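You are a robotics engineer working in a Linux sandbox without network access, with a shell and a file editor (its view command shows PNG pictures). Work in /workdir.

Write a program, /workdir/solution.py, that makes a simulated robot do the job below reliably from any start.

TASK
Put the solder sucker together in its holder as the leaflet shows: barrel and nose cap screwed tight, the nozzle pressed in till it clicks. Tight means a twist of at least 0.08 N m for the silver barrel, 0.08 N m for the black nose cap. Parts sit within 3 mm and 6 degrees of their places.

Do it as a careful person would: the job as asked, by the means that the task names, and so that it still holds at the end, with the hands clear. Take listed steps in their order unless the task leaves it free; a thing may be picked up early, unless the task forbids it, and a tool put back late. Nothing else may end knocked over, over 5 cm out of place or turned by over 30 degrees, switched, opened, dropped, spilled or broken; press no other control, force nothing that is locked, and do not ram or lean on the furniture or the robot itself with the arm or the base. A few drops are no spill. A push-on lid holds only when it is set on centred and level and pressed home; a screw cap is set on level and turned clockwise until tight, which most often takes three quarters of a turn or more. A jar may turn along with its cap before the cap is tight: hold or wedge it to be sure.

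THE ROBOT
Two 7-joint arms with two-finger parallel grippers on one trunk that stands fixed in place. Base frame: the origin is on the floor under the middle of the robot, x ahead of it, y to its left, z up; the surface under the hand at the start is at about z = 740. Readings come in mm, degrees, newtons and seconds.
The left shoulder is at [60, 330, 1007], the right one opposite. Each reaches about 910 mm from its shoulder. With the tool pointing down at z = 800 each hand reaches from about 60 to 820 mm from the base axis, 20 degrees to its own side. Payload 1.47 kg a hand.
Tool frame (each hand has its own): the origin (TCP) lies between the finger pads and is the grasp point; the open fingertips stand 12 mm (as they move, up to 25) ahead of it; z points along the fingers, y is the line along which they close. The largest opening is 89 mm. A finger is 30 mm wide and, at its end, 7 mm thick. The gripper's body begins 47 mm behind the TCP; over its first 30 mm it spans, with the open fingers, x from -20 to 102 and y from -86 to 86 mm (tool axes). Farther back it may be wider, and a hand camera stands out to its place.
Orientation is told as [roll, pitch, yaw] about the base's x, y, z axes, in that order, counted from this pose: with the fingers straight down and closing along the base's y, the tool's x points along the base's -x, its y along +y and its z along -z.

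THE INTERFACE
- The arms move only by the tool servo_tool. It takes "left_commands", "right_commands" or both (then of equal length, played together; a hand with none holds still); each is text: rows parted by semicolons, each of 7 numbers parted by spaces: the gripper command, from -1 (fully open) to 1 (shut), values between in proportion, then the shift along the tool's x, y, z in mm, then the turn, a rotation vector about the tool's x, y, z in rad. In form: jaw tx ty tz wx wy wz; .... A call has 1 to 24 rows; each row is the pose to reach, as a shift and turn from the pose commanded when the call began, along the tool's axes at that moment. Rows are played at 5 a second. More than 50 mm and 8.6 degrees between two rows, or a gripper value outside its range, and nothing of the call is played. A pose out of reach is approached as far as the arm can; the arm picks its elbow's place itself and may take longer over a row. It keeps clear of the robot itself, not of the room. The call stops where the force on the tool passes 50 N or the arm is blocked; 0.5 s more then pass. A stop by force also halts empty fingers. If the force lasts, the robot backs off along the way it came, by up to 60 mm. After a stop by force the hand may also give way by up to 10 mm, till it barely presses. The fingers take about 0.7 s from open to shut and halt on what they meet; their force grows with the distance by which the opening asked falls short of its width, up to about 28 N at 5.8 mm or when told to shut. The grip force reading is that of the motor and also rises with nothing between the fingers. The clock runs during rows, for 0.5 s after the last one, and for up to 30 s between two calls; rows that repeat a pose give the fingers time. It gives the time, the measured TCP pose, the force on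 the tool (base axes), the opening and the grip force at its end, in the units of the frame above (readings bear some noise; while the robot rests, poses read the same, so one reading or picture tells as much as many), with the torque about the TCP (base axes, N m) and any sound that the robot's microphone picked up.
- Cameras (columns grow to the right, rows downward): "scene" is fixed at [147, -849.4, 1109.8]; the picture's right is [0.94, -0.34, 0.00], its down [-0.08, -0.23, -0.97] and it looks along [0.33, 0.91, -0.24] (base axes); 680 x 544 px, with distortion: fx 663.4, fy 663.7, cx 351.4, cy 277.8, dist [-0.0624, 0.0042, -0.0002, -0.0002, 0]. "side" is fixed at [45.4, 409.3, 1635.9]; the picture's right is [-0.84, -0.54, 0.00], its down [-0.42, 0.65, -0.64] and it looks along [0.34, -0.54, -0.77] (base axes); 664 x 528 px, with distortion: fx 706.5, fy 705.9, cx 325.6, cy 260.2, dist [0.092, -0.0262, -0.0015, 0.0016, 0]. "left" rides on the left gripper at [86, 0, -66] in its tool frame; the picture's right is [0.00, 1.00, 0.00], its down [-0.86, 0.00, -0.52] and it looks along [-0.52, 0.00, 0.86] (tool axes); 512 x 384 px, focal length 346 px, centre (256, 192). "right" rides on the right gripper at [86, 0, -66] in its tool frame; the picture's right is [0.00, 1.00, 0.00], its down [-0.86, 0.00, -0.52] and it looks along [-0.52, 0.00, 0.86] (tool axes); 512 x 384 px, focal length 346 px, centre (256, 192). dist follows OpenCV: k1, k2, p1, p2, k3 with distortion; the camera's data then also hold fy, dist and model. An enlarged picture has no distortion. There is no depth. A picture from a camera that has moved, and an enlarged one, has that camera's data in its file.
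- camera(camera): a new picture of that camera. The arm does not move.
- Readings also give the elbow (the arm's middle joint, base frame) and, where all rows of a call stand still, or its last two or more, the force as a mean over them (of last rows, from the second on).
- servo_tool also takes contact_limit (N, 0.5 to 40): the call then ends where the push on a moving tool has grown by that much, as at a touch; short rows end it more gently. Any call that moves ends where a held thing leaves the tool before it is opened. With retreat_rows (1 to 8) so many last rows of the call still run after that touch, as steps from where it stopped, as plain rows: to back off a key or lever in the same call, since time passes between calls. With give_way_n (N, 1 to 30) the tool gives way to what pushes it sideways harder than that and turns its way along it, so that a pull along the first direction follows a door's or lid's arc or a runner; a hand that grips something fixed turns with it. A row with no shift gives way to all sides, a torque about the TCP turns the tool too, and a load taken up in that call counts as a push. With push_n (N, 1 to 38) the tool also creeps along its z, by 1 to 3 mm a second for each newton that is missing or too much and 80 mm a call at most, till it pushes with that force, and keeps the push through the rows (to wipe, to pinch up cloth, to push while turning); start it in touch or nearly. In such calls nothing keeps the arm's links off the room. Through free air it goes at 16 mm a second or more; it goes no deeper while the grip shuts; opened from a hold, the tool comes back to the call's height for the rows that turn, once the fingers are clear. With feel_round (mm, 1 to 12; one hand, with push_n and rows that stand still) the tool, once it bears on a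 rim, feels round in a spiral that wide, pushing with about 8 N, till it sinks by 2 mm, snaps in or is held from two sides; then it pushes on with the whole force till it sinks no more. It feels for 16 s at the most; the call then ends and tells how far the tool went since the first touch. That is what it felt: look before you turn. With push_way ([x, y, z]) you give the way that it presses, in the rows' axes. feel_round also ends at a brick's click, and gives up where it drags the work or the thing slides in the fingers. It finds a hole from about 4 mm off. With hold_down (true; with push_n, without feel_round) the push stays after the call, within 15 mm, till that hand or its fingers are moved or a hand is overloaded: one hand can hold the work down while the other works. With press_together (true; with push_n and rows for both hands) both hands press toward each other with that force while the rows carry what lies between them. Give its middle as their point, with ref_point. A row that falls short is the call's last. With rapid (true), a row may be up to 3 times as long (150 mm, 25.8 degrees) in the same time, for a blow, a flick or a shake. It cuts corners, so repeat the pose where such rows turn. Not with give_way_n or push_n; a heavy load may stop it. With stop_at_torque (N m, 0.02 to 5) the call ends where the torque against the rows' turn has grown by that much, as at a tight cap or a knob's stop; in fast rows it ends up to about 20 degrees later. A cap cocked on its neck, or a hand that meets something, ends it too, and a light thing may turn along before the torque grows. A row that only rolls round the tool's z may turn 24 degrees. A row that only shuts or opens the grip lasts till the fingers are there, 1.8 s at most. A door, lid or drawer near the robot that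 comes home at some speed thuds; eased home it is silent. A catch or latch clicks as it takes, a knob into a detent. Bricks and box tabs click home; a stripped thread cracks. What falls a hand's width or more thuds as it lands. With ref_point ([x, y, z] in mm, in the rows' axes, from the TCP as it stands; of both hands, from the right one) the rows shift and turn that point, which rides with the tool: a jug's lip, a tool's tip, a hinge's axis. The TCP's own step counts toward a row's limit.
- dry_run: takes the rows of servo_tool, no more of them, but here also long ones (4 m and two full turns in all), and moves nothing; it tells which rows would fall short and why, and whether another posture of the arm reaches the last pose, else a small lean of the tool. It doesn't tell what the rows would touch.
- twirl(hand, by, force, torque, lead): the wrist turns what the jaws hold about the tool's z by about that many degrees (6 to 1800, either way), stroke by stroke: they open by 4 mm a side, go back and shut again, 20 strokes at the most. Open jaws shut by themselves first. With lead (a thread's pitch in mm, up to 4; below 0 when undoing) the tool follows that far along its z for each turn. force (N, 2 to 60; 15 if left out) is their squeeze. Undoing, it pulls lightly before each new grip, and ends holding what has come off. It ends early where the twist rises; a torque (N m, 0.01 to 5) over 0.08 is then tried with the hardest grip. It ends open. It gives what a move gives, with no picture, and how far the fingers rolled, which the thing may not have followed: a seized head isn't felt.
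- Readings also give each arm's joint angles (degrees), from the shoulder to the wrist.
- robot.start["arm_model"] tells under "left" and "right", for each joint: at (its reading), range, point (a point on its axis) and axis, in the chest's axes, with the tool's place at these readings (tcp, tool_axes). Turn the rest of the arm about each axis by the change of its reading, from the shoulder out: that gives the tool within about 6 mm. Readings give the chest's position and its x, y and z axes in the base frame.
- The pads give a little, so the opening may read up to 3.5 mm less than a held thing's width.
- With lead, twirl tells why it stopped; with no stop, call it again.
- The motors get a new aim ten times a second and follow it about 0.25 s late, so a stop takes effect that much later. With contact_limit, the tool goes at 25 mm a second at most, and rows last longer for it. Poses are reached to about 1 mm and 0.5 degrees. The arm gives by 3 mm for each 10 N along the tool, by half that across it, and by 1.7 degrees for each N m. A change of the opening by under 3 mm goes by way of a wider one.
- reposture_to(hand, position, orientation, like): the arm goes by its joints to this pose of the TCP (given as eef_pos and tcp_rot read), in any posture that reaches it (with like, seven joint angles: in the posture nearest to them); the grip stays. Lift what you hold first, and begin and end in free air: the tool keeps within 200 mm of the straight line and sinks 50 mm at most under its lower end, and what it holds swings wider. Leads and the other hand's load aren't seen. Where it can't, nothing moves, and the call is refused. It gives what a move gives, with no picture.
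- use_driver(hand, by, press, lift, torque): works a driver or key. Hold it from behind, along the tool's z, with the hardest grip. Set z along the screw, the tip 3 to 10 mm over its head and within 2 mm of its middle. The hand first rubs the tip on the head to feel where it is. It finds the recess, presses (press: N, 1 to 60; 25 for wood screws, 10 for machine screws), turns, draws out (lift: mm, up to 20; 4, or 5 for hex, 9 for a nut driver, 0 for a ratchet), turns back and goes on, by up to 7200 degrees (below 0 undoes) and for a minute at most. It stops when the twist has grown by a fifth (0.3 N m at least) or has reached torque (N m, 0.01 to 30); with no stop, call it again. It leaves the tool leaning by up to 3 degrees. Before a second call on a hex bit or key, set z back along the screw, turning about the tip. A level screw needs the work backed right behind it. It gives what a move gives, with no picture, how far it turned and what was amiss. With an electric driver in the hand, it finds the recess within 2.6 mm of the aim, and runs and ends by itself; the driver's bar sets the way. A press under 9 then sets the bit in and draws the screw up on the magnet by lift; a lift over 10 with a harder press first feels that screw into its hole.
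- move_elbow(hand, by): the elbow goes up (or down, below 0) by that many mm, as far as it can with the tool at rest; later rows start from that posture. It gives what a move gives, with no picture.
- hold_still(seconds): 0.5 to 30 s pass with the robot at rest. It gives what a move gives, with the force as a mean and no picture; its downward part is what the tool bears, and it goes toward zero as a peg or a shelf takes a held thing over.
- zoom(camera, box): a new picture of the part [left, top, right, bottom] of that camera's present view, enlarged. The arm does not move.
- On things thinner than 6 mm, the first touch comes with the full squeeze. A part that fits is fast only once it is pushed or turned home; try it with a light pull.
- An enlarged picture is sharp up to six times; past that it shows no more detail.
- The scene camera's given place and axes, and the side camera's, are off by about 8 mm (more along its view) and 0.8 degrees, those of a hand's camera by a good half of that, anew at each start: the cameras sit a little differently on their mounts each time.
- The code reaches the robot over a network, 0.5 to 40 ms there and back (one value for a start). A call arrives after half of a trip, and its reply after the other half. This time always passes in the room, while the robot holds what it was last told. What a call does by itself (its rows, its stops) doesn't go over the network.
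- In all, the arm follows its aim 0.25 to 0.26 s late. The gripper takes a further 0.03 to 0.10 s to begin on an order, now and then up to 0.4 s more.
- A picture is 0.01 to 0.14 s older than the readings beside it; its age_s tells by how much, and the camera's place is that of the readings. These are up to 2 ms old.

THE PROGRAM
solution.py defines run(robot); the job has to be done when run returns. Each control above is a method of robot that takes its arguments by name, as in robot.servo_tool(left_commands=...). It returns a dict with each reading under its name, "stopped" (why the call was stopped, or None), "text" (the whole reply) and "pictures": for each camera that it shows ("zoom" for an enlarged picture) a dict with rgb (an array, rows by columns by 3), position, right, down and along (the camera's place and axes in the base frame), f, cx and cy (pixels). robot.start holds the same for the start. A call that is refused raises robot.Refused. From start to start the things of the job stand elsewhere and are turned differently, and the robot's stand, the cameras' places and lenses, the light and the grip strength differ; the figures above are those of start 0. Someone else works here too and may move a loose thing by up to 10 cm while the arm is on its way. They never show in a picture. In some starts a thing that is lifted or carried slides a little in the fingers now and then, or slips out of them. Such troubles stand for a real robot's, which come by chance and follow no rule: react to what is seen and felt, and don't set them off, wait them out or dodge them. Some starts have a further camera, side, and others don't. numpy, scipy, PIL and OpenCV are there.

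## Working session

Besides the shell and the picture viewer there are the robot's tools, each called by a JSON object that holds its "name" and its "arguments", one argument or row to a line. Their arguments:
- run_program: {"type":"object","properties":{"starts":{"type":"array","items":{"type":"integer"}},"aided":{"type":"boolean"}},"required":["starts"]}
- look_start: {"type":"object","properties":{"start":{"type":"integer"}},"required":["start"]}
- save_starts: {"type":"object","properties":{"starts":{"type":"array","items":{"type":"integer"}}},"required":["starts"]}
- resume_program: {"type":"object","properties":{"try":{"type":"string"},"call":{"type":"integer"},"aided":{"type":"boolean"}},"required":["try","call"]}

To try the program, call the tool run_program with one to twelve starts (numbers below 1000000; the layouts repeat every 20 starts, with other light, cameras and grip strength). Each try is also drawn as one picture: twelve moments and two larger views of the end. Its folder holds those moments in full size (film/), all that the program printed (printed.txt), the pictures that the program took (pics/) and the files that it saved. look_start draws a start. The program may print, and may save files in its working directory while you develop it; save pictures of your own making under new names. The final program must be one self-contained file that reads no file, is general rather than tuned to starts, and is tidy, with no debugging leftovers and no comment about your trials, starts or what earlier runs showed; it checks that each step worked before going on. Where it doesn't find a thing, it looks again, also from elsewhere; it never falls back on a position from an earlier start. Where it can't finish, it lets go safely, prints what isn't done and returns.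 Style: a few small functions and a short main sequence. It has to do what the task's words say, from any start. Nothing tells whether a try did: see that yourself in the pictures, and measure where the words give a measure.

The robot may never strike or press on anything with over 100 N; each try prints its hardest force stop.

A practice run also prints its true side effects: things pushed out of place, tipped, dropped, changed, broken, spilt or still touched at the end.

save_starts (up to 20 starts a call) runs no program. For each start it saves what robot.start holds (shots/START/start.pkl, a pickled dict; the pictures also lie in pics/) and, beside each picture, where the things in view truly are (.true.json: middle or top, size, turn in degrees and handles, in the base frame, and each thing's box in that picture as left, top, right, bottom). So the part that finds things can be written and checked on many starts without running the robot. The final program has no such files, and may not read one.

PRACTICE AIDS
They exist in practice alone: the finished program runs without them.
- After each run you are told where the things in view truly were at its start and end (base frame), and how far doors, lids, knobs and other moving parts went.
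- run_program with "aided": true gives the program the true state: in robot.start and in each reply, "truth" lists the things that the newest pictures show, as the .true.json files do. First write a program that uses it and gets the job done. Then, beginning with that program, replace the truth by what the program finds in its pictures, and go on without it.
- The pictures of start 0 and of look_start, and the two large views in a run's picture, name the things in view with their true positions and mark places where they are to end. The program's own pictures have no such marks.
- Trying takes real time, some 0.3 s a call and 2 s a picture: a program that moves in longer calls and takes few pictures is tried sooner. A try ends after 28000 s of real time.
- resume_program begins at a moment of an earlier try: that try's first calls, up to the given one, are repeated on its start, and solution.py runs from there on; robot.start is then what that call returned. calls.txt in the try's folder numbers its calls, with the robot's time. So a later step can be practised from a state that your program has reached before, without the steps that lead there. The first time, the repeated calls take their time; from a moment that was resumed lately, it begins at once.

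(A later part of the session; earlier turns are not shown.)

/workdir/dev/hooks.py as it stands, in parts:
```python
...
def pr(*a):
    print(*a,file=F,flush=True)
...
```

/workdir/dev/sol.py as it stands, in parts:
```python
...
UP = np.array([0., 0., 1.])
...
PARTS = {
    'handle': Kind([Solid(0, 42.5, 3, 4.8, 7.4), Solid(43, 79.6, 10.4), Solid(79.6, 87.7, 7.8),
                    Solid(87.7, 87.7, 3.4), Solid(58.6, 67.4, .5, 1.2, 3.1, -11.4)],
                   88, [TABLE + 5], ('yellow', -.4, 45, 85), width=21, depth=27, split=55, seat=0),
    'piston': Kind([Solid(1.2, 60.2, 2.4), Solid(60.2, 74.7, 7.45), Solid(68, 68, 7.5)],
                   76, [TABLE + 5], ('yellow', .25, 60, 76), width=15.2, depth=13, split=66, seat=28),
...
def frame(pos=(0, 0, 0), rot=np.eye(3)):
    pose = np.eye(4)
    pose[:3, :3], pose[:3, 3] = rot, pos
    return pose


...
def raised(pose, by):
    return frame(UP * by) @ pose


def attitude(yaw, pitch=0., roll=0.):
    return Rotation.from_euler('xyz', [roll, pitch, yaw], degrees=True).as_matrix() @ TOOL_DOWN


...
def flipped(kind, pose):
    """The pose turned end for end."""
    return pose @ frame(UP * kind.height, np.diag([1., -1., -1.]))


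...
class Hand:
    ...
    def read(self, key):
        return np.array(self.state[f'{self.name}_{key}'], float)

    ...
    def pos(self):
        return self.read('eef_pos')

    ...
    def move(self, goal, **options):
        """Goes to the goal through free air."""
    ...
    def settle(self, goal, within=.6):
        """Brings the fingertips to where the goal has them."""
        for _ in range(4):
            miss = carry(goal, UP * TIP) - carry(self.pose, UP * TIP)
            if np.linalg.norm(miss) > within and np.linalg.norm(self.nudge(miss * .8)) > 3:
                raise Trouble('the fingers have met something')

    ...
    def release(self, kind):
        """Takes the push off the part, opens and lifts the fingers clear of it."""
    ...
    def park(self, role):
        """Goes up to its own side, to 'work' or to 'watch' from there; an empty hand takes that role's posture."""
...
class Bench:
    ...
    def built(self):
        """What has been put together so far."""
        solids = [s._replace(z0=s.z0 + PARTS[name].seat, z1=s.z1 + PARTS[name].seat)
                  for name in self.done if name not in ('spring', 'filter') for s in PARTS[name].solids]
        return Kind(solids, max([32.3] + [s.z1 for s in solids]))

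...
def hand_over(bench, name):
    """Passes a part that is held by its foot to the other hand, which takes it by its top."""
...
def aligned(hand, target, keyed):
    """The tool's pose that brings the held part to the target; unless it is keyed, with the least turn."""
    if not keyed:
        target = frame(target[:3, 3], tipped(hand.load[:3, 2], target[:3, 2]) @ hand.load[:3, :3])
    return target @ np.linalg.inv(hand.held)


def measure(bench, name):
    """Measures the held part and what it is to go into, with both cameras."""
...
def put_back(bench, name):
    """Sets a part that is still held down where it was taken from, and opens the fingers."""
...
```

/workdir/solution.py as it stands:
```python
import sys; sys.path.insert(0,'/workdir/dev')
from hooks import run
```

```bash
cd /workdir; sed -n 520,1100p dev/sol.py
```

```text
            if self.jaw > -1:
                self.grip(89)
            with suppress(Trouble):
                self.call(self.robot.reposture_to, hand=self.name, position=place, orientation=turn, like=like)
        if not self.is_at(goal):
            self.near(goal)
        self.role = role

    def zoom(self, box):
        return self.robot.zoom(camera=self.name, box=[int(v) for v in box])['pictures']['zoom']

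    def look(self, at, half):
        """An enlarged picture of what lies within half of a point."""
        c = spin(self.mount[3:]) @ CAM_AXES @ (carry(np.linalg.inv(self.pose), at) - CAM_AT - self.mount[:3])
        size = np.clip(half * 346 / c[2], 33, 192) * np.array([4 / 3, 1])
        middle = np.clip(c[:2] / c[2] * 346 + [256, 192], size, [512, 384] - size)
        return View(self.zoom([*(middle - size), *(middle + size)]), self)

    def panorama(self):
        """The part of the view that is free of the fingers, enlarged three times."""
        canvas, f = np.zeros((768, 1536, 3), np.uint8), 3 * 345.8
        for left, top in ((left, top) for left in (0, 170, 341) for top in (0, 128)):
            pic = self.zoom([left, top, left + 171, top + 128])
            k = f / pic['f']
            warp = np.array([[k, 0, 767.5 - k * (pic['cx'] - .5)], [0, k, 575.5 - k * (pic['cy'] - .5)]])
            cv2.warpAffine(pic['rgb'], warp, (1536, 768), canvas, borderMode=cv2.BORDER_TRANSPARENT)
        return View(dict(pic, rgb=canvas, f=f, cx=768, cy=576), self)


def camera_pose(eye, yaw, dip):
    """The tool's pose that puts its camera there, looking that way."""
    rot = attitude(yaw, dip - CAM_DIP)
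    return frame(eye - rot @ CAM_AT, rot)


def calibrate(hand, tip):
    """Finds how the hand's camera really sits, from seven views of the nozzle's tip; gives the tip's place."""
    views, pixels, guess = [], [], np.r_[tip, hand.mount]

    def errors(x):
        for view in views:
            view.set_mount(x[3:])
        misses = [(v.project(x[:3]) - p) * np.linalg.norm(x[:3] - v.pos) / v.f for v, p in zip(views, pixels)]
        return np.r_[np.ravel(misses), (x[:3] - tip) * .003, x[3:6] * .01, x[6:] * 10]

    for yaw, pitch, offset in ((0, 0, (0, 0, 130)), (0, 0, (-10, 55, 90)), (0, 0, (10, -55, 90)), (60, 0, (0, 0, 170)),
                               (120, 20, (0, 0, 100)), (120, -15, (-20, 0, 100)), (180, 0, (0, 0, 90))):
        rot = attitude(yaw * hand.side, pitch)
        hand.near(frame(guess[:3] - rot @ offset, rot))
        view = hand.look(guess[:3], 22)
        pixel = bore_of_nozzle(view, guess[:3])
        if pixel is not None:
            views.append(view)
            pixels.append(pixel)
            guess = least_squares(errors, guess, x_scale='jac').x
        elif not views:
            break
    if len(views) < 6 or abs(errors(guess)[:-9]).max() > .5:
        return None
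    hand.mount = guess[3:]
    return guess[:3]


# ---------------------------------------------------------------- the job

class Bench:
    """The two hands and what is known of the things."""

    def __init__(self, robot):
        self.state = dict(robot.start)
        self.left, self.right = self.hands = [Hand(robot, name, self.state) for name in ('left', 'right')]
        self.middle = .3 * (self.left.pos[1] + self.right.pos[1])
        self.loose, self.done, self.first_views = {}, [], []
        self.holder = self.stack = self.block = None
        self.worker = self.right

    @property
    def watcher(self):
        return self.left if self.worker is self.right else self.right

    def choose(self, pose):
        """Gets one hand ready to fetch from a pose and the other to watch, or to take over a fallen part."""
        inserters = self.hands if stands(pose) else self.hands[::-1]
        far = [max(a.reach(pose[:3, 3]), b.reach(self.holder[:3, 3])) for a, b in zip(self.hands, inserters)]
        self.worker = self.right if far[1] < max(far[0], 670) else self.left
        self.watcher.park('watch')
        self.worker.park('work')
        return self.worker

    def watch(self, point, dip, swing=0.):
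        """Has the other hand's camera look at a point from its side, swung toward the robot by some degrees."""
        yaw = (270 + swing) * self.watcher.side
        back = Rotation.from_euler('yz', [dip, yaw], degrees=True).apply([-270, 0, 0])
        self.watcher.near(camera_pose(point + back, yaw, dip))

    def overview(self, shift):
        """Four pictures that cover the bench, from places that are shifted ahead by so much."""
        views = []
        for hand in (self.worker, self.watcher):
            hand.park('work')
        for dip in (88, 62):
            for hand in self.hands:
                hand.near(camera_pose([440 + shift, self.middle + hand.side * 130, 1200], 0, dip))
            views += [hand.panorama() for hand in self.hands]
        for hand in self.hands:
            hand.park('work')
        for view, earlier in zip(views, self.first_views):
            view.earlier = earlier
        return views

    def note(self, views, lost=None):
        """Notes the likeliest places of the loose parts, the plainest finds first; a lost one may have fallen."""
        finds = [(score, name, pose) for name, kind in PARTS.items() if name not in self.done
                 for score, pose in search(kind, views, upright(kind))]
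        if lost:
            finds += [(score, lost, pose)
                      for score, pose in search(PARTS[lost], views, fallen(PARTS[lost]), count=6, new=True)]
        self.loose, taken, doubtful = {name: [] for name in PARTS if name not in self.done}, [], []
        for _, name, pose in sorted(finds, key=lambda find: -find[0]):
            if np.linalg.norm((pose - self.holder)[:2, 3]) < 30:
                continue
            if self.loose[name] or any(np.linalg.norm((pose - other)[:2, 3]) < 18 for other in taken):
                doubtful.append((name, pose))
            else:
                self.loose[name].append(pose)
                taken.append(pose)
        for name, pose in doubtful:
            self.loose[name].append(pose)
        if self.block is None and self.loose['nozzle'] and self.loose['piston']:
            a, b = (self.loose[name][0][:3, 3] for name in ('nozzle', 'piston'))
            self.block = frame((a + b) / 2, spin(UP * (np.arctan2(*(b - a)[1::-1]) - HOLES_BEARING)))

    def floor(self, points):
        """The height of what lies under the points: the block if any of them is over it, else the table."""
        return BLOCK if self.block is None or gap_to(BLOCK_PLAN, self.block, points).min() < 4 else TABLE

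    def built(self):
        """What has been put together so far."""
        solids = [s._replace(z0=s.z0 + PARTS[name].seat, z1=s.z1 + PARTS[name].seat)
                  for name in self.done if name not in ('spring', 'filter') for s in PARTS[name].solids]
        return Kind(solids, max([32.3] + [s.z1 for s in solids]))

    def things(self, but=None):
        """Solids and poses of all that stands on the bench."""
        return [(HOLDER.solids, self.holder), (self.built().solids, self.stack)] + [
            (PARTS[name].solids, poses[0]) for name, poses in self.loose.items() if name != but and poses]

    def clear_height(self):
        return max(self.stack[2, 3] + self.built().height, TABLE + 95) + 25


def calibrate_cameras(bench, views):
    """Calibrates both hands' cameras on the nozzle; tells whether it was found."""
    nozzle = PARTS['nozzle']
    for _, pose in search(nozzle, views, upright(nozzle), slack=8):
        tip = carry(pose, UP * nozzle.height)
        for hand in bench.hands:
            if tip is not None and not hand.mount.any():
                tip = calibrate(hand, tip)
                hand.park('work')
        if tip is not None:
            for view in views:
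                view.set_mount(getattr(bench, view.hand).mount)
            return True
    return False


def find_holder(bench, views):
    """Measures the holder from close by; tells whether it was found."""
    hand = bench.right
    rests = [frame(UP * TABLE, spin(UP * np.radians(yaw))) for yaw in range(-20, 21, 10)]
    for _, pose in search(HOLDER, views, rests):
        top, near = carry(pose, UP * 25), []
        for yaw in (0, -80, -160):
            hand.near(frame(top + UP * 120, attitude(yaw)))
            near.append(hand.look(top, 50))
        score, pose = refine(HOLDER, pose, near, (2, 2, .5, 0, 0, 5))
        if score > .2:
            bench.holder, bench.stack = pose, raised(pose, 7.7)
            return True
    return False


def survey(bench):
    """Finds the holder and the parts, looking from other places if need be."""
    for shift in OVERVIEW_SHIFTS[1:]:
        views = bench.overview(shift)
        if calibrate_cameras(bench, views) and find_holder(bench, views):
            bench.first_views = views
            return bench.note(views)
    raise Trouble('the nozzle or the holder was not found')


def grasp_on_end(bench, hand, name, pose, depth):
    """The tool's pose for taking a part that is on end that leaves the most room to its neighbours."""
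    kind = PARTS[name]
    angles, jaws = np.arange(16) * np.pi / 8 + .01, gripper(kind.width + 12)
    corners = np.vstack([ring(s, angles, s.z1, s.r) for s in jaws[:4]])
    others = np.vstack([carry(place, ring(s, angles, z, s.r)) for solids, place in bench.things(name)
                        for s in solids for z in np.arange(s.z1, s.z0 - 1, -5)])
    yaws = yaw_of(pose) * hand.side + np.array([0, 12, 24, 180]) if name == 'handle' else np.arange(-60, 106, 15)
    yaws, best_yaw = yaws[yaws > hand.least_yaw(pose[:3, 3])] * hand.side, yaw_of(pose) * (name == 'handle')
    choices = []
    for yaw, pitch, offset in product(yaws, (0, -8, 8, -16, 16, -24, 24), (0, -9, 9)):
        rot = tipped(UP, pose[:3, 2]) @ attitude(yaw, pitch)
        grasp = frame(carry(pose, UP * (kind.height - depth)) - rot @ [offset, 0, TIP], rot)
        tips = carry(grasp, corners)
        lift = max(bench.floor(tips) + 2 - tips[:, 2].min(), 0)
        room = gap_to(jaws, raised(grasp, lift), others).min()
        awkward = abs(yaw - best_yaw) / 60 + abs(pitch) / 4 + abs(offset) / 1.5 + 8 * lift / depth
        choices.append((min(room, 6) + min(room, 15) / 2 - awkward, raised(grasp, lift)))
    return max(choices, key=lambda c: c[0])[1]


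def plan_grasp(bench, hand, name, pose):
    """The tool's pose for taking a part: by its top if it stands, else by its foot."""
    kind, axis = PARTS[name], pose[:3, 2]
    if stands(pose):
        return grasp_on_end(bench, hand, name, pose, kind.depth)
    if not lies(pose):
        return grasp_on_end(bench, hand, name, flipped(kind, pose), kind.split)
    rot = tipped(axis * [1, 1, 0], axis) @ attitude(np.degrees(np.arctan2(axis[1], axis[0])))
    return frame(carry(pose, UP * (kind.split - 15)) + rot[:, 2] * (min(kind.width / 2 - 2.2, 6) - TIP), rot)


def fit_loose(bench, name, pose, views):
    """Score and pose of a loose part near a pose, taking care which way round it is."""
    kind = PARTS[name]
    lean = 2 if name == 'piston' else .5 * sunk(pose)
    spread, pivot = ((1.5, 3, 3, 8, 5, 0), kind.height / 2) if lies(pose) else ((3, 3, .3, lean, lean, 0), kind.height)
    blockers = bench.things(name) + [BLOCK_TOP] * sunk(pose)
    guesses = [pose] + [flipped(kind, pose)] * (lies(pose) or name == 'cap')
    fits = [refine(kind, guess, views, spread, blockers, pivot) for guess in guesses]
    score, pose = max(fits, key=lambda fit: fit[0])
    if name == 'handle' and score > .22:
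        faced = face_button(pose, views)
        if faced is None:
            return score * lies(pose), pose
        return refine(kind, faced, views, (1, 1, .3, .5, .5, 4), blockers, kind.height)
    return score, pose


def inspect(bench, hand, name, pose):
    """Measures a loose part from close by; gives its pose, or None if it isn't there."""
    kind, views = PARTS[name], []
    middle, half = carry(pose, UP * kind.height * .6), kind.height * (.3 + .2 * lies(pose)) + 22
    yaw = np.degrees(hand.split(plan_grasp(bench, hand, name, pose))[0])
    way = hand.side * (1 if yaw * hand.side < 45 else -1)
    for turn in (180, 60, 0) if name == 'handle' or lies(pose) else (60, 0):
        hand.near(frame([*middle[:2], bench.clear_height() + TIP], attitude(yaw + turn * way)))
        views.append(hand.look(middle, half))
    score, pose = fit_loose(bench, name, pose, views)
    return pose if score > (.33 if lies(pose) and name != 'spring' else .27) else None


def take(hand, name, pose, grasp):
    """Closes in on a part and grips it; gives the way back."""
    kind, by_top = PARTS[name], pose[:3, 2] @ grasp[:3, 2] < -.7
    way = pose[:3, 2] if by_top else -grasp[:3, 2]
    near = frame(way * (max(kind.depth, kind.width) + 8)) @ grasp
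    hand.move(near, contact_limit=4)
    hand.settle(near, 1.5)
    hand.move(frame(way) @ grasp, contact_limit=4)
    hand.settle(grasp)
    hand.grip(kind.width - 3)
    gap = hand.grip(0)
    if abs(gap - kind.width) > 4:
        hand.grip(kind.width + 12)
        raise Trouble(f'the fingers closed to {gap} mm on the {name}')
    if name != 'handle' and by_top:
        pose = frame(pose[:3, 3], tipped(-grasp[:3, 2], pose[:3, 2]) @ grasp[:3, :3] @ TOOL_DOWN)
    hand.held = np.linalg.inv(hand.pose) @ pose
    return way


def hand_over(bench, name):
    """Passes a part that is held by its foot to the other hand, which takes it by its top."""
    giver, taker, kind = bench.worker, bench.watcher, PARTS[name]
    pitch = -45 if lies(giver.load) else -90
    giver.park('watch')
    giver.move(frame([480, 26 * giver.side, 1070], attitude(270 * giver.side, pitch)))
    pose, rot = giver.load, attitude(270 * taker.side, pitch)
    rot = tipped(-rot[:, 2], pose[:3, 2]) @ rot
    grasp = frame(carry(pose, UP * (max(kind.height - kind.depth, kind.split + 1.5) + TIP)), rot)
    taker.grip(kind.width + 12)
    taker.move(grasp @ frame(-UP * 70))
    take(taker, name, pose, grasp)
    spot = carry(giver.taken_from, UP * kind.height / 2)
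    bench.worker, giver.held, taker.taken_from = taker, None, frame([*spot[:2], BLOCK if spot[2] > BLOCK else TABLE])
    giver.grip(kind.width + 12)
    giver.move(giver.pose @ frame(-UP * 50), step=15)
    giver.park('watch')
    taker.park('work')
    taker.move(raised(taker.pose, bench.clear_height() - taker.load[2, 3]))


def pick(bench, name):
    """Gets a part into the working hand, upright and over all the others."""
    kind = PARTS[name]
    for pose in bench.loose[name]:
        hand = bench.choose(pose)
        pose = inspect(bench, hand, name, pose)
        if pose is not None:
            break
    else:
        raise Trouble(f'the {name} was not found')
    grasp = plan_grasp(bench, hand, name, pose)
    hand.grip(kind.width + 12)
    hand.move(raised(grasp, max(hand.pos[2] - grasp[2, 3], 0)))
    way = take(hand, name, pose, grasp)
    hand.taken_from = pose
    hand.move(frame(way * 28) @ hand.pose, step=8)
    hand.move(raised(hand.pose, bench.clear_height() - hand.load[2, 3]))
    if not stands(pose):
        hand_over(bench, name)


def aligned(hand, target, keyed):
    """The tool's pose that brings the held part to the target; unless it is keyed, with the least turn."""
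    if not keyed:
        target = frame(target[:3, 3], tipped(hand.load[:3, 2], target[:3, 2]) @ hand.load[:3, :3])
    return target @ np.linalg.inv(hand.held)


def measure(bench, name):
    """Measures the held part and what it is to go into, with both cameras."""
    hand, kind, built = bench.worker, PARTS[name], bench.built()
    of_part, of_stack, dip = [], [], 20 if built.height < 120 else 6
    for camera, stand in ((hand, None), (bench.watcher, (dip + 6, 20)), (bench.watcher, (dip, 0))):
        if stand:
            bench.watch(carry(bench.stack, UP * (built.height + 10)), *stand)
        of_part.append(camera.look(carry(hand.load, UP * kind.height / 2), kind.height * .5 + 14))
        of_stack += [camera.look(carry(bench.stack, UP * (built.height - 35)), 50)] if bench.done else []
    tilt, roll = kind.height / 60, 7 * (name == 'handle')
    as_taken, as_slid = (refine(kind, hand.load, of_part, spread, [hand.body], kind.height - kind.depth / 2)
                         for spread in ((1.5, 1, 1.5, tilt, tilt, roll), (3, 1, 4, tilt, 6, 2 * roll)))
    score, part = as_slid if as_slid[0] > as_taken[0] + .02 else as_taken
    if score < .12 or not hand.holding:
        raise Trouble(f'the {name} is not in the fingers')
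    hand.held = np.linalg.inv(hand.pose) @ part
    if bench.done:
        blockers = [hand.body, (kind.solids, part), (HOLDER.solids, bench.holder)]
        _, bench.stack = refine(built, bench.stack, of_stack, (.7, .7, 1, .8, .8, 1), blockers, 40)


def lower(hand, axis, mouth, deepest, snaps=False):
    """Feels the held part down an axis, through a mouth at that height; tells whether it went in (and snapped)."""
    firm = 16 if snaps else 6
    for aim in [np.zeros(2), *circle(.7, 0, 3)[:, :2]]:
        force = np.zeros(3)
        for step in range(60):
            *aside, height = (np.linalg.inv(axis) @ hand.load)[:3, 3]
            miss, inside, blocked = aim - aside, height < mouth - 2.2, force[2] > firm
            if not hand.holding:
                raise Trouble('the part has slipped out of the fingers')
            if 'heard: snap' in hand.state['text'] if snaps else inside and (blocked or height < deepest + .6):
                return True
            if blocked or height < deepest:
                break
            if inside or height > mouth + 3:
                down = min(np.clip(abs(height - mouth) / 2, 2, 4), height - deepest + .3)
            else:
                down = 0 if height > mouth + .5 and np.linalg.norm(miss) > .45 and step % 4 else 1.5
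            force = hand.nudge(axis[:3, :3] @ np.r_[.7 * miss + .1 * force[:2], -down]) @ axis[:3, :3]
        hand.nudge(axis[:3, 2] * (force[2] / 3 + mouth + 2.5 - height))
    return False


def insert(bench, name):
    """Carries the held part to the holder, sets it in and lets go."""
    hand, kind, keyed, mouth = bench.worker, PARTS[name], name == 'handle', bench.built().height
    pitch = np.degrees(np.arcsin(hand.load[:3, 2] @ hand.pose[:3, 0]))
    hand.move(frame([*bench.stack[:2, 3], hand.pos[2]], attitude(0, pitch)), step=20)
    for _ in range(5):
        hand.move(aligned(hand, bench.stack @ frame(UP * (mouth + 16)), keyed))
        measure(bench, name)
        hand.move(aligned(hand, bench.stack @ frame(UP * (mouth + 8)), keyed))
        fingertips = carry(np.linalg.inv(hand.held), UP * TIP)[2]
        deepest = max(kind.seat - (5 if name == 'nozzle' else 1), mouth + 1 - fingertips)
        if lower(hand, bench.stack, mouth, deepest, name == 'nozzle'):
            return hand.release(kind)
        hand.move(raised(hand.pose, 10))
    raise Trouble(f'the {name} does not go in')


def screw(bench, name):
    """Takes a new hold on the sucker's axis and turns the part till it is tight."""
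    hand, kind = bench.worker, PARTS[name]
    bench.watcher.park('watch')
    rot = tipped(UP, bench.stack[:3, 2]) @ attitude(0)
    hold = frame(carry(bench.stack, UP * (kind.seat + THREAD + kind.height - kind.depth + TIP)), rot)
    hand.grip(kind.width + 10)
    hand.move(raised(hold, 40))
    hand.move(hold, contact_limit=5)
    hand.settle(hold, .4)
    for _ in range(3):
        hand.call(hand.robot.twirl, hand=hand.name, by=1260, force=20, torque=TORQUE, lead=1)
        if 'rose to the torque' in hand.state['text']:
            return hand.release(kind)
    hand.release(kind)
    raise Trouble(f'the {name} does not get tight')


def in_barrel(bench, name):
    """Looks straight down the barrel for the spring's bright top coil or the filter's yellow."""
    hand, mouth, top = bench.worker, bench.built().height, PARTS[name].seat + PARTS[name].height
    hand.move(camera_pose(carry(bench.stack, UP * (mouth + 160)), 90 * hand.side, 90))
    view = hand.look(carry(bench.stack, UP * mouth), 25)
    _, axis = refine(Kind([Solid(mouth, mouth, r) for r in (8.4, 9.6)], mouth), bench.stack, [view], (2, 2, 0, 0, 0, 0))
    inside, rim = (view.sample('light' if name == 'spring' else 'yellow', [carry(axis, circle(r, z)) for r in radii])
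                   for z, radii in ((top, np.arange(4, 7.2, .3)), (mouth, np.arange(8, 10, .3))))
    if name == 'spring':
        return np.median(inside.max(0)) > np.median(rim.max(0)) - .5
    return np.median(inside[:7].min(0)) > np.median(rim) + .3


def above_seat(bench, name):
    """Looks how far the part stands above its seat in the sucker, and notes it there; infinite if it isn't there."""
    if name in ('spring', 'filter'):
        return 0 if in_barrel(bench, name) else np.inf
    hand, kind = bench.worker, PARTS[name]
    place = bench.stack @ frame(UP * kind.seat)
    top = carry(place, UP * kind.height)
    hand.move(frame(top + UP * 60, attitude(0)))
    bench.watch(top, 26)
    views = [camera.look(top - UP * 15, 35) for camera in bench.hands]
    blockers = [hand.body] + bench.things(name)
    fits = [refine(kind, raised(place, by), views, (.7, .7, 2, 1, 1, 2), blockers, kind.height) for by in (0, 6)]
    score, pose = max(fits, key=lambda fit: fit[0])
    if score < .27 or (pose - place)[2, 3] < -3:
        return np.inf
    bench.loose[name].insert(0, pose)
    return (pose - place)[2, 3]


def put_back(bench, name):
    """Sets a part that is still held down where it was taken from, and opens the fingers."""
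    hand, kind, place = bench.worker, PARTS[name], bench.worker.taken_from
    bench.watcher.park('watch')
    if hand.holding:
        mouth = (BLOCK - place[2, 3]) * sunk(place)
        hand.park('work')
        hand.near(aligned(hand, raised(place, bench.clear_height() - TABLE), True))
        hand.slide(aligned(hand, raised(place, mouth + 8), True), contact_limit=5)
        if not (sunk(place) and lower(hand, place, mouth, -1)):
            hand.slide(raised(hand.pose, place[2, 3] - hand.load[2, 3] - 1), step=3, contact_limit=3)
    if hand.jaw > .9:
        hand.release(kind)


def put_in(bench, name):
    """Gets a part into its place; after a mishap it looks over the bench anew and tries again."""
    for shift in (None, *OVERVIEW_SHIFTS):
        try:
            if shift is not None:
                put_back(bench, name)
                bench.note(bench.overview(shift), name)
                bench.choose(bench.holder)
            if shift is None or above_seat(bench, name) > 5:
                pick(bench, name)
                insert(bench, name)
            if name in SCREWED:
                screw(bench, name)
            if above_seat(bench, name) > 2:
                raise Trouble(f'the {name} does not sit in its place')
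            bench.done.append(name)
            del bench.loose[name]
            return
        except Trouble as trouble:
            print(f'A try at the {name} failed: {trouble}')
    put_back(bench, name)
    raise Trouble(f'the {name} could not be put in')


def run(robot):
    bench = Bench(robot)
    try:
        survey(bench)
        for name in PARTS:
            put_in(bench, name)
    except Trouble as trouble:
        print(f'Not put in: {", ".join(name for name in PARTS if name not in bench.done)}; {trouble}')
    for hand in bench.hands:
        with suppress(Trouble):
            hand.park(hand.role or 'work')
```

```bash
cd /workdir; cat dev/x_slip.py; echo ------; cat dev/hooks.py; echo -----; cat dev/plan.txt
```

```text
import sys,os; sys.path.insert(0,'/workdir/dev')
import hooks, sol, pickle, numpy as np
from sol import *
PLAN=eval(open('/workdir/dev/plan.txt').read())
def lay(bench,name,rng,how):
    h=bench.worker; kind=PARTS[name]
    if how=='flip':
        home=h.taken_from; h.held=flipped(kind,h.held)
        giver=h; giver.park('watch'); sol.lies,old=(lambda p:False),sol.lies
        sol.hand_over(bench,name); sol.lies=old
        h=bench.worker; h.taken_from=home; sol.put_back(bench,name); return
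    if how=='drop':
        goal=frame([*bench.stack[:2,3],h.pos[2]],h.pose[:3,:3]); d=(goal-h.pose)*rng.uniform(.3,.7)
        h.slide(h.pose+d*.5,hold=0); h.jaw=1-2*(kind.width+6)/89; h.held=None; h.slide(h.pose+d*.5); return
    best=None
    for _ in range(400):
        p=np.array([rng.uniform(380,560),rng.uniform(-200,120),TABLE])
        if h.reach(p)>600: continue
        room=min([np.linalg.norm((pl[:3,3]-p)[:2])-25 for _,pl in bench.things(name)]+[gap_to(BLOCK_PLAN,bench.block,p[None]).min()])
        if best is None or min(room,110)>best[0]: best=(min(room,110),p)
    yaw=h.side*rng.uniform(60,200); p=best[1]
    rot=attitude(yaw,66 if kind.height>20 else 76); z=kind.height*.4+34 if kind.height>20 else 42
    if name in('cap','filter'): h.held=h.held
    h.move(frame([*p[:2],1000],attitude(yaw))); h.move(frame([*p[:2],1000],rot))
    h.near(frame(p+UP*(z-10)-rot[:,2]*(26+kind.height*.3),rot)); h.grip(kind.width+14); h.held=None; h.grip(kind.width+14)
    h.near(raised(h.pose,120)); h.near(frame(h.pos,attitude(yaw)))
def run(robot):
    start=int(os.getcwd().split('start')[-1]) if 'start' in os.getcwd() else None
    key=min(PLAN,key=lambda k:np.linalg.norm(np.subtract(__import__('truth').start(k%20)['left_eef_pos'],robot.start['left_eef_pos']))) if start not in PLAN else start
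    todo=dict(PLAN[key]); rng=np.random.default_rng(key); ins=sol.insert
    def insert(bench,name):
        if name in todo:
            how=todo.pop(name); hooks.pr('  SABOTAGE',name,how); lay(bench,name,rng,how); raise Trouble('sabotage')
        ins(bench,name)
    sol.insert=insert
    hooks.run(robot)
------
import sys,os,time,pickle,traceback,re
import numpy as np,cv2
import sol
from sol import *
np.set_printoptions(precision=2,suppress=True,linewidth=220)
F=None; N=[0]; CALLS=[0]; FITS=[]
def pr(*a):
    print(*a,file=F,flush=True)
def overlay(v,solids,pose,blockers=()):
    im=v.rgb.copy()
    for u in v.project(carry(pose,outline(solids,pose,v.pos,1.5,blockers)[0])):
        if abs(u).max()<5000: cv2.circle(im,tuple(np.rint(u*16).astype(int).tolist()),12,(255,0,0),-1,cv2.LINE_AA,4)
    return im
def kname(kind):
    return next((n for n,k in list(PARTS.items())+[('holder',HOLDER)] if k is kind),'stack')
def fp(p): return f'{p[:3,3]} rot{np.degrees(turn_of(p[:3,:3])).round(1)}'
def save(im,tag):
    os.makedirs('d',exist_ok=True); N[0]+=1; cv2.imwrite(f'd/{N[0]:03d}_{tag}.jpg',im[...,::-1]); return N[0]
_ref=sol.refine; LAST={}
def flush():
    if LAST:
        kind,pose,views,spread,blockers,pivot,s,p=LAST['x']; LAST.clear()
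        ids=[save(overlay(v,kind.solids,p,blockers),kname(kind)) for v in views if v.rgb.shape[1]<1000]
        d=np.linalg.inv(pose)@p
        pr(f'  fit {kname(kind)} {s:.2f} foot {p[:3,3]} axis {np.degrees(p[:2,2])} yaw {yaw_of(p):.1f} | moved {d[:3,3]} top {carry(d,UP*kind.height)-UP*kind.height} pics {ids}')
        for v in views: v.fields.clear()
        if ids: FITS.append(dict(name=kname(kind),kind=kind,pose=pose,views=views,spread=spread,blockers=blockers,pivot=pivot,score=s,result=p,ids=ids))
def ref(kind,pose,views,spread,blockers=(),pivot=0.):
    s,p=_ref(kind,pose,views,spread,blockers,pivot)
    if LAST and (LAST['x'][2] is not views or LAST['x'][0] is not kind): flush()
    if not LAST or s>LAST['x'][6]+(.02 if spread[0]==3 and spread[2]==4 else 0): LAST['x']=(kind,pose,views,spread,blockers,pivot,s,p)
    return s,p
sol.refine=ref
_se=sol.search
def se(kind,views,*a,**k):
    flush(); r=_se(kind,views,*a,**k); pr('  search',kname(kind),[(round(float(s),2),*p[:3,3].round().astype(int).tolist(),*([round(np.degrees(np.arctan2(p[1,2],p[0,2])))] if lies(p) else [])) for s,p in r]); return r
sol.search=se
_cal=sol.calibrate
def cal(h,tip):
    r=_cal(h,tip); pr('  calib',h.name,tip,r,h.mount[:3]); return r
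sol.calibrate=cal
def lp(*a):
    flush()
    if a[0]=='dbg': print(*a[1:],end='; ',file=F); return
    pr('>>',*a)
    if not str(a[0]).startswith(('insert','t:','dbg')) and len(str(a[0]))<200: print(*a)
sol.print=lp
_note=sol.Bench.note; OV=[0]
def note(b,views,lost=None):
    t=time.time(); _note(b,views,lost); pr('  note',lost,round(time.time()-t),'s'); OV[0]+=1; pickle.dump((views,b.holder,list(b.done)),open(f'ov{OV[0]}.pkl','wb'))
    pr('  loose',{n:p[0][:3,3].round().astype(int).tolist() for n,p in b.loose.items() if p})
sol.Bench.note=note
_pick=sol.pick
def pick(b,name):
    if os.path.exists('/workdir/dev/NEG') and name in('spring','filter'):
        b.choose(b.holder); pr('  NEG',name); r=sol.above_seat(b,name); flush(); pr('  NEG result',r); b.watcher.park('watch')
    _pick(b,name)
sol.pick=pick
class Spy:
    def __init__(s,r): s.r=r; s.start=r.start; s.Refused=r.Refused; s.f=open('c.txt','w')
    def __getattr__(s,n):
        def f(**k):
            flush(); CALLS[0]+=1
            try: o=getattr(s.r,n)(**k)
            except s.Refused as e:
                print(f'#{CALLS[0]} REFUSED',n,k.get('hand'),k.get('orientation'),e,file=s.f,flush=True); pr('  REFUSED',n,k.get('hand'),k.get('orientation')); raise
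            if n in('zoom','camera'): return o
            h=k.get('hand') or ('left' if 'left_commands' in k else 'right')
            rows=k.get(h+'_commands','').split(';')
            lines=[l for l in o['text'].split('\n') if not re.match(r'(t:|left.|right.|chest|picture)',l)]
            msg=f"#{CALLS[0]} t{o.get('t')} {n} {h} n{len(rows)} { {a:b for a,b in k.items() if 'comm' not in a and a not in('hand','like')} } -> {o.get(h+'_eef_pos')} {o.get(h+'_tcp_rot')} F{o.get(h+'_contact_force')} T{o.get(h+'_wrist_torque')} gap {o.get(h+'_finger_gap')} {o.get(h+'_grasp_force')} {' '.join(lines)[:400]}"
            print(msg,o.get(h+'_joint angles'),file=s.f,flush=True)
            if o['stopped'] or n not in('servo_tool','reposture_to') or re.search('sound|heard|click|thud|reach|crack',o['text']): pr(msg)
            return o
        return f
def run(robot,main=None):
    global F
    F=open('o.txt','w'); t=time.time()
    try: (main or sol.run)(Spy(robot))
    except Exception as e:
        flush(); pr(traceback.format_exc()); print('EXC',repr(e))
    flush(); pr('real',round(time.time()-t),'calls',CALLS[0],'rss',__import__('resource').getrusage(0).ru_maxrss//1000)
    for f in FITS:
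        for v in f['views']: v.fields={}
    pickle.dump(FITS,open('fits.pkl','wb'))
-----
{3:dict(piston='lay',spring='lay',cap='lay'),5:dict(spring='lay',filter='lay',nozzle='lay'),11:dict(barrel='lay',filter='lay',cap='lay'),14:dict(handle='lay',nozzle='lay')}
```

```bash
cd /workdir; python - <<'E'
s=open('dev/x_slip.py').read()
s=s.replace("""    if how=='drop':
""","""    if how=='loose':
        mouth=bench.built().height
        h.move(frame([*bench.stack[:2,3],h.pos[2]],attitude(0)),step=20)
        h.move(aligned(h,bench.stack@frame(UP*(mouth+16)),False)); sol.measure(bench,name)
        h.move(aligned(h,bench.stack@frame(UP*(mouth+8)),False))
        h.move(aligned(h,bench.stack@frame(UP*(mouth+2)),False)); h.settle(aligned(h,bench.stack@frame(UP*(mouth+.8)),False),.3)
        h.release(kind); return
    if how=='drop':
""")
s=s.replace("""    yaw=h.side*rng.uniform(60,200); p=best[1]
""","""    yaw=h.side*rng.uniform(60,200); p=best[1]
    if how=='head':
        h.held=flipped(kind,h.held); h.park('watch'); sol.lies,old=(lambda p:False),sol.lies
        PARTS[name]=kind._replace(width=5,split=50,depth=22)
        sol.hand_over(bench,name); sol.lies=old; PARTS[name]=kind
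        h=bench.worker; h.taken_from=frame(p); sol.put_back(bench,name); return
""")
s=s.replace("""        if name in todo:
""","""        if name in todo and todo[name]!='tip':
""")
s=s.replace("""    sol.insert=insert
""","""    sol.insert=insert; tk=sol.take
    def take(hand,name,pose,grasp):
        if todo.get(name)=='tip':
            todo.pop(name); hooks.pr('  SABOTAGE tip'); kind=PARTS[name]; PARTS[name]=kind._replace(width=6)
            w=tk(hand,name,raised(pose,8),raised(grasp,8)); PARTS[name]=kind; return w
        return tk(hand,name,pose,grasp)
    sol.take=take
""")
open('dev/x_slip.py','w').write(s)
open('dev/plan.txt','w').write("{2:dict(piston='head',nozzle='loose'),7:dict(piston='head',nozzle='tip'),15:dict(nozzle='loose',filter='drop'),16:dict(piston='drop',nozzle='tip')}")
E
cp dev/x_slip.py solution.py; head -3 solution.py
```

```text
import sys,os; sys.path.insert(0,'/workdir/dev')
import hooks, sol, pickle, numpy as np
from sol import *
```

{"name": "run_program", "arguments": {
  "starts": [2,7,15,16],
  "aided": true
}}

```text
start 2: the program ran to its end; ended at 1238 s after 711 calls; force stops 0; side effects: none; picture: runs/031_start2/film.png
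truly, at the start (base frame, mm): blue sucker handle middle [544.0, 71.0, 789.0], turned -89.0 degrees; brass piston middle [543.0, 161.0, 783.0], turned -89.0 degrees; steel spring middle [284.0, -37.0, 760.0], turned -157.0 degrees; yellow filter middle [429.0, 162.0, 771.0], turned -89.0 degrees; silver barrel middle [554.0, -55.0, 777.0], turned -115.0 degrees; black nose cap middle [474.0, 97.0, 774.0], turned -3.0 degrees; white nozzle middle [431.0, 66.0, 774.0], turned -89.0 degrees; silver heat sink middle [495.0, -340.0, 750.0], turned -95.0 degrees; yellow taped transformer middle [375.0, -340.0, 754.0], turned -84.0 degrees; brown flat box left side middle [451.0, -426.0, 741.0], turned to 0.0 degrees (shut 90.0, open 0.0); brown flat box left back ear middle [543.0, -426.0, 741.0], turned to 0.0 degrees (shut 90.0, open 0.0); brown flat box left front ear middle [357.0, -426.0, 741.0], turned to -0.0 degrees (shut 90.0, open 0.0); sucker parts block middle [488.0, 116.0, 753.0], turned -89.0 degrees; brown flat box left lid wing middle [633.0, -436.0, 741.0], turned to 0.0 degrees (shut 90.0, open 0.0); brown flat box middle [452.0, -540.0, 741.0], turned -90.0 degrees; brown flat box back wall middle [543.0, -540.0, 741.0], turned to -0.0 degrees (shut 90.0, open 0.0)
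truly, at the end (base frame, mm): blue sucker handle middle [484.0, -50.0, 792.0], turned -91.0 degrees; brass piston middle [485.0, -50.0, 814.0], turned -89.0 degrees; steel spring middle [485.0, -50.0, 872.0], turned -166.0 degrees; yellow filter middle [485.0, -50.0, 897.0], turned -86.0 degrees; silver barrel middle [485.0, -50.0, 866.0], turned -116.0 degrees; black nose cap middle [485.0, -50.0, 903.0], turned -4.0 degrees; white nozzle middle [485.0, -50.0, 919.0], turned -89.0 degrees; yellow taped transformer middle [375.0, -340.0, 754.0], turned -84.0 degrees; silver heat sink middle [495.0, -340.0, 750.0], turned -95.0 degrees; brown flat box left side middle [451.0, -426.0, 741.0], turned to 0.0 degrees (shut 90.0, open 0.0); brown flat box left front ear middle [357.0, -426.0, 741.0], turned to -0.0 degrees (shut 90.0, open 0.0); brown flat box left back ear middle [543.0, -426.0, 741.0], turned to 0.0 degrees (shut 90.0, open 0.0); brown flat box middle [452.0, -540.0, 741.0], turned -90.0 degrees; brown flat box front wall middle [360.0, -540.0, 741.0], turned to -0.0 degrees (shut 90.0, open 0.0); brown flat box wall top middle [334.0, -540.0, 741.0], turned to -0.0 degrees (shut 90.0, open 0.0); brown flat box back wall middle [543.0, -540.0, 741.0], turned to -0.0 degrees (shut 90.0, open 0.0)
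truly, parts that move: brown flat box left side turns from 90 (shut) to 0 (open) degrees: 0 at the start, 0 to 0 on the way, 0 at the end; brown flat box left back ear turns from 90 (shut) to 0 (open) degrees: 0 at the start, 0 to 0 on the way, 0 at the end; brown flat box left front ear turns from 90 (shut) to 0 (open) degrees: -0 at the start, -0 to -0 on the way, -0 at the end; brown flat box left lid wing turns from 90 (shut) to 0 (open) degrees: 0 at the start, 0 to 0 on the way, 0 at the end; brown flat box back wall turns from 90 (shut) to 0 (open) degrees: -0 at the start, -0 to -0 on the way, -0 at the end; brown flat box front wall turns from 90 (shut) to 0 (open) degrees: -0 at the start, -0 to -0 on the way, -0 at the end; brown flat box wall top turns from 90 (shut) to 0 (open) degrees: -0 at the start, -0 to -0 on the way, -0 at the end
A try at the piston failed: sabotage
A try at the nozzle failed: sabotage

start 7: the program ran to its end; ended at 1115 s after 618 calls; force stops 0; side effects: none; picture: runs/031_start7/film.png
truly, at the start (base frame, mm): blue sucker handle middle [600.0, -71.0, 789.0], turned -94.0 degrees; brass piston middle [608.0, 19.0, 783.0], turned -94.0 degrees; steel spring middle [612.0, -187.0, 760.0], turned -61.0 degrees; yellow filter middle [503.0, 5.0, 771.0], turned 161.0 degrees; silver barrel middle [355.0, -174.0, 777.0], turned 27.0 degrees; black nose cap middle [546.0, 19.0, 774.0], turned 74.0 degrees; white nozzle middle [488.0, -65.0, 774.0], turned -94.0 degrees; yellow taped transformer middle [375.0, -490.0, 754.0], turned -84.0 degrees; sucker parts block middle [549.0, -21.0, 753.0], turned -94.0 degrees; silver heat sink middle [495.0, -490.0, 750.0], turned -95.0 degrees; brown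 flat box left front ear middle [357.0, -576.0, 741.0], turned to -0.0 degrees (shut 90.0, open 0.0)
truly, at the end (base frame, mm): blue sucker handle middle [484.0, -200.0, 792.0], turned -91.0 degrees; brass piston middle [485.0, -200.0, 814.0], turned -103.0 degrees; steel spring middle [486.0, -198.0, 872.0], turned -37.0 degrees; yellow filter middle [485.0, -199.0, 897.0], turned 165.0 degrees; silver barrel middle [485.0, -200.0, 866.0], turned 27.0 degrees; black nose cap middle [485.0, -200.0, 903.0], turned 74.0 degrees; white nozzle middle [485.0, -200.0, 919.0], turned -109.0 degrees; yellow taped transformer middle [375.0, -490.0, 754.0], turned -84.0 degrees; silver heat sink middle [495.0, -490.0, 750.0], turned -95.0 degrees; brown flat box left side middle [452.0, -576.0, 741.0], turned to 0.0 degrees (shut 90.0, open 0.0); brown flat box left front ear middle [357.0, -576.0, 741.0], turned to -0.0 degrees (shut 90.0, open 0.0); brown flat box left back ear middle [543.0, -576.0, 741.0], turned to 0.0 degrees (shut 90.0, open 0.0)
truly, parts that move: brown flat box left front ear turns from 90 (shut) to 0 (open) degrees: -0 at the start, -0 to -0 on the way, -0 at the end; brown flat box left side turns from 90 (shut) to 0 (open) degrees: 0 at the start, 0 to 0 on the way, 0 at the end; brown flat box left back ear turns from 90 (shut) to 0 (open) degrees: 0 at the start, 0 to 0 on the way, 0 at the end; brown flat box left lid wing turns from 90 (shut) to 0 (open) degrees: 0 at the start, 0 to 0 on the way, 0 at the end; brown flat box front wall turns from 90 (shut) to 0 (open) degrees: -0 at the start, -0 to -0 on the way, -0 at the end; brown flat box wall top turns from 90 (shut) to 0 (open) degrees: -0 at the start, -0 to -0 on the way, -0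 at the end
A try at the piston failed: sabotage

start 15: the program ran to its end; ended at 1071 s after 651 calls; force stops 0; side effects: none; picture: runs/031_start15/film.png
truly, at the start (base frame, mm): blue sucker handle middle [560.0, 94.0, 789.0], turned -119.0 degrees; brass piston middle [605.0, 172.0, 783.0], turned -119.0 degrees; steel spring middle [429.0, -31.0, 760.0], turned -87.0 degrees; yellow filter middle [531.0, 204.0, 771.0], turned -83.0 degrees; silver barrel middle [404.0, 43.0, 777.0], turned -89.0 degrees; black nose cap middle [493.0, 175.0, 774.0], turned -74.0 degrees; white nozzle middle [461.0, 147.0, 774.0], turned -119.0 degrees; sucker parts block middle [535.0, 161.0, 753.0], turned -119.0 degrees; silver heat sink middle [495.0, -340.0, 750.0], turned -95.0 degrees; yellow taped transformer middle [375.0, -340.0, 754.0], turned -84.0 degrees; brown flat box left side middle [451.0, -426.0, 741.0], turned to 0.0 degrees (shut 90.0, open 0.0); leaflet middle [802.0, 53.0, 873.0], turned -86.0 degrees; brown flat box left front ear middle [357.0, -426.0, 741.0], turned to -0.0 degrees (shut 90.0, open 0.0); brown flat box left back ear middle [542.0, -426.0, 741.0], turned to 0.0 degrees (shut 90.0, open 0.0)
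truly, at the end (base frame, mm): blue sucker handle middle [483.0, -50.0, 792.0], turned -92.0 degrees; brass piston middle [485.0, -51.0, 814.0], turned -122.0 degrees; steel spring middle [484.0, -51.0, 872.0], turned -94.0 degrees; yellow filter middle [485.0, -51.0, 897.0], turned -84.0 degrees; silver barrel middle [485.0, -50.0, 866.0], turned -91.0 degrees; black nose cap middle [485.0, -50.0, 903.0], turned -91.0 degrees; white nozzle middle [485.0, -50.0, 919.0], turned -119.0 degrees; yellow taped transformer middle [375.0, -340.0, 754.0], turned -84.0 degrees; silver heat sink middle [495.0, -340.0, 750.0], turned -95.0 degrees; brown flat box left side middle [451.0, -426.0, 741.0], turned to 0.0 degrees (shut 90.0, open 0.0); brown flat box left front ear middle [357.0, -426.0, 741.0], turned to -0.0 degrees (shut 90.0, open 0.0); brown flat box left back ear middle [542.0, -426.0, 741.0], turned to 0.0 degrees (shut 90.0, open 0.0); brown flat box middle [451.0, -540.0, 741.0], turned -90.0 degrees; brown flat box front wall middle [360.0, -540.0, 741.0], turned to -0.0 degrees (shut 90.0, open 0.0); brown flat box wall top middle [334.0, -540.0, 741.0], turned to -0.0 degrees (shut 90.0, open 0.0); brown flat box back wall middle [543.0, -540.0, 741.0], turned to -0.0 degrees (shut 90.0, open 0.0)
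truly, parts that move: brown flat box left side turns from 90 (shut) to 0 (open) degrees: 0 at the start, 0 to 0 on the way, 0 at the end; brown flat box left front ear turns from 90 (shut) to 0 (open) degrees: -0 at the start, -0 to -0 on the way, -0 at the end; brown flat box left back ear turns from 90 (shut) to 0 (open) degrees: 0 at the start, 0 to 0 on the way, 0 at the end; brown flat box front wall turns from 90 (shut) to 0 (open) degrees: -0 at the start, -0 to -0 on the way, -0 at the end; brown flat box wall top turns from 90 (shut) to 0 (open) degrees: -0 at the start, -0 to -0 on the way, -0 at the end; brown flat box left lid wing turns from 90 (shut) to 0 (open) degrees: 0 at the start, 0 to 0 on the way, 0 at the end; brown flat box back wall turns from 90 (shut) to 0 (open) degrees: -0 at the start, -0 to -0 on the way, -0 at the end
A try at the filter failed: sabotage
A try at the nozzle failed: sabotage

start 16: the program ran to its end; ended at 1106 s after 621 calls; force stops 0; side effects: none; picture: runs/031_start16/film.png
truly, at the start (base frame, mm): blue sucker handle middle [528.0, 45.0, 789.0], turned -89.0 degrees; brass piston middle [527.0, 135.0, 783.0], turned -89.0 degrees; steel spring middle [598.0, 172.0, 760.0], turned -86.0 degrees; yellow filter middle [421.0, 116.0, 771.0], turned 77.0 degrees; silver barrel middle [281.0, 164.0, 777.0], turned 74.0 degrees; black nose cap middle [468.0, 34.0, 774.0], turned -108.0 degrees; white nozzle middle [415.0, 41.0, 774.0], turned -89.0 degrees; sucker parts block middle [472.0, 90.0, 753.0], turned -89.0 degrees; leaflet middle [736.0, 65.0, 873.0], turned -92.0 degrees; silver heat sink middle [445.0, -340.0, 750.0], turned -95.0 degrees
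truly, at the end (base frame, mm): blue sucker handle middle [434.0, -50.0, 792.0], turned -90.0 degrees; brass piston middle [435.0, -50.0, 814.0], turned 125.0 degrees; steel spring middle [437.0, -50.0, 872.0], turned -74.0 degrees; yellow filter middle [435.0, -50.0, 897.0], turned 83.0 degrees; silver barrel middle [435.0, -50.0, 866.0], turned 75.0 degrees; black nose cap middle [435.0, -50.0, 903.0], turned -124.0 degrees; white nozzle middle [435.0, -50.0, 919.0], turned -88.0 degrees; silver heat sink middle [445.0, -340.0, 750.0], turned -95.0 degrees; yellow taped transformer middle [325.0, -340.0, 754.0], turned -84.0 degrees; brown flat box left side middle [401.0, -426.0, 741.0], turned to 0.0 degrees (shut 90.0, open 0.0); brown flat box left back ear middle [493.0, -426.0, 741.0], turned to 0.0 degrees (shut 90.0, open 0.0); brown flat box left front ear middle [307.0, -426.0, 741.0], turned to -0.0 degrees (shut 90.0, open 0.0); brown flat box left lid wing middle [583.0, -436.0, 741.0], turned to 0.0 degrees (shut 90.0, open 0.0); brown flat box middle [402.0, -540.0, 741.0], turned -90.0 degrees; brown flat box back wall middle [493.0, -540.0, 741.0], turned to -0.0 degrees (shut 90.0, open 0.0); brown flat box front wall middle [310.0, -540.0, 741.0], turned to -0.0 degrees (shut 90.0, open 0.0)
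truly, parts that move: brown flat box left side turns from 90 (shut) to 0 (open) degrees: 0 at the start, 0 to 0 on the way, 0 at the end; brown flat box left front ear turns from 90 (shut) to 0 (open) degrees: -0 at the start, -0 to -0 on the way, -0 at the end; brown flat box front wall turns from 90 (shut) to 0 (open) degrees: -0 at the start, -0 to -0 on the way, -0 at the end; brown flat box wall top turns from 90 (shut) to 0 (open) degrees: -0 at the start, -0 to -0 on the way, -0 at the end; brown flat box inner wall turns from 90 (shut) to 0 (open) degrees: 0 at the start, 0 to 0 on the way, 0 at the end; brown flat box left back ear turns from 90 (shut) to 0 (open) degrees: 0 at the start, 0 to 0 on the way, 0 at the end; brown flat box left lid wing turns from 90 (shut) to 0 (open) degrees: 0 at the start, 0 to 0 on the way, 0 at the end; brown flat box right side turns from 90 (shut) to 0 (open) degrees: 0 at the start, 0 to 0 on the way, 0 at the end
A try at the piston failed: sabotage
```

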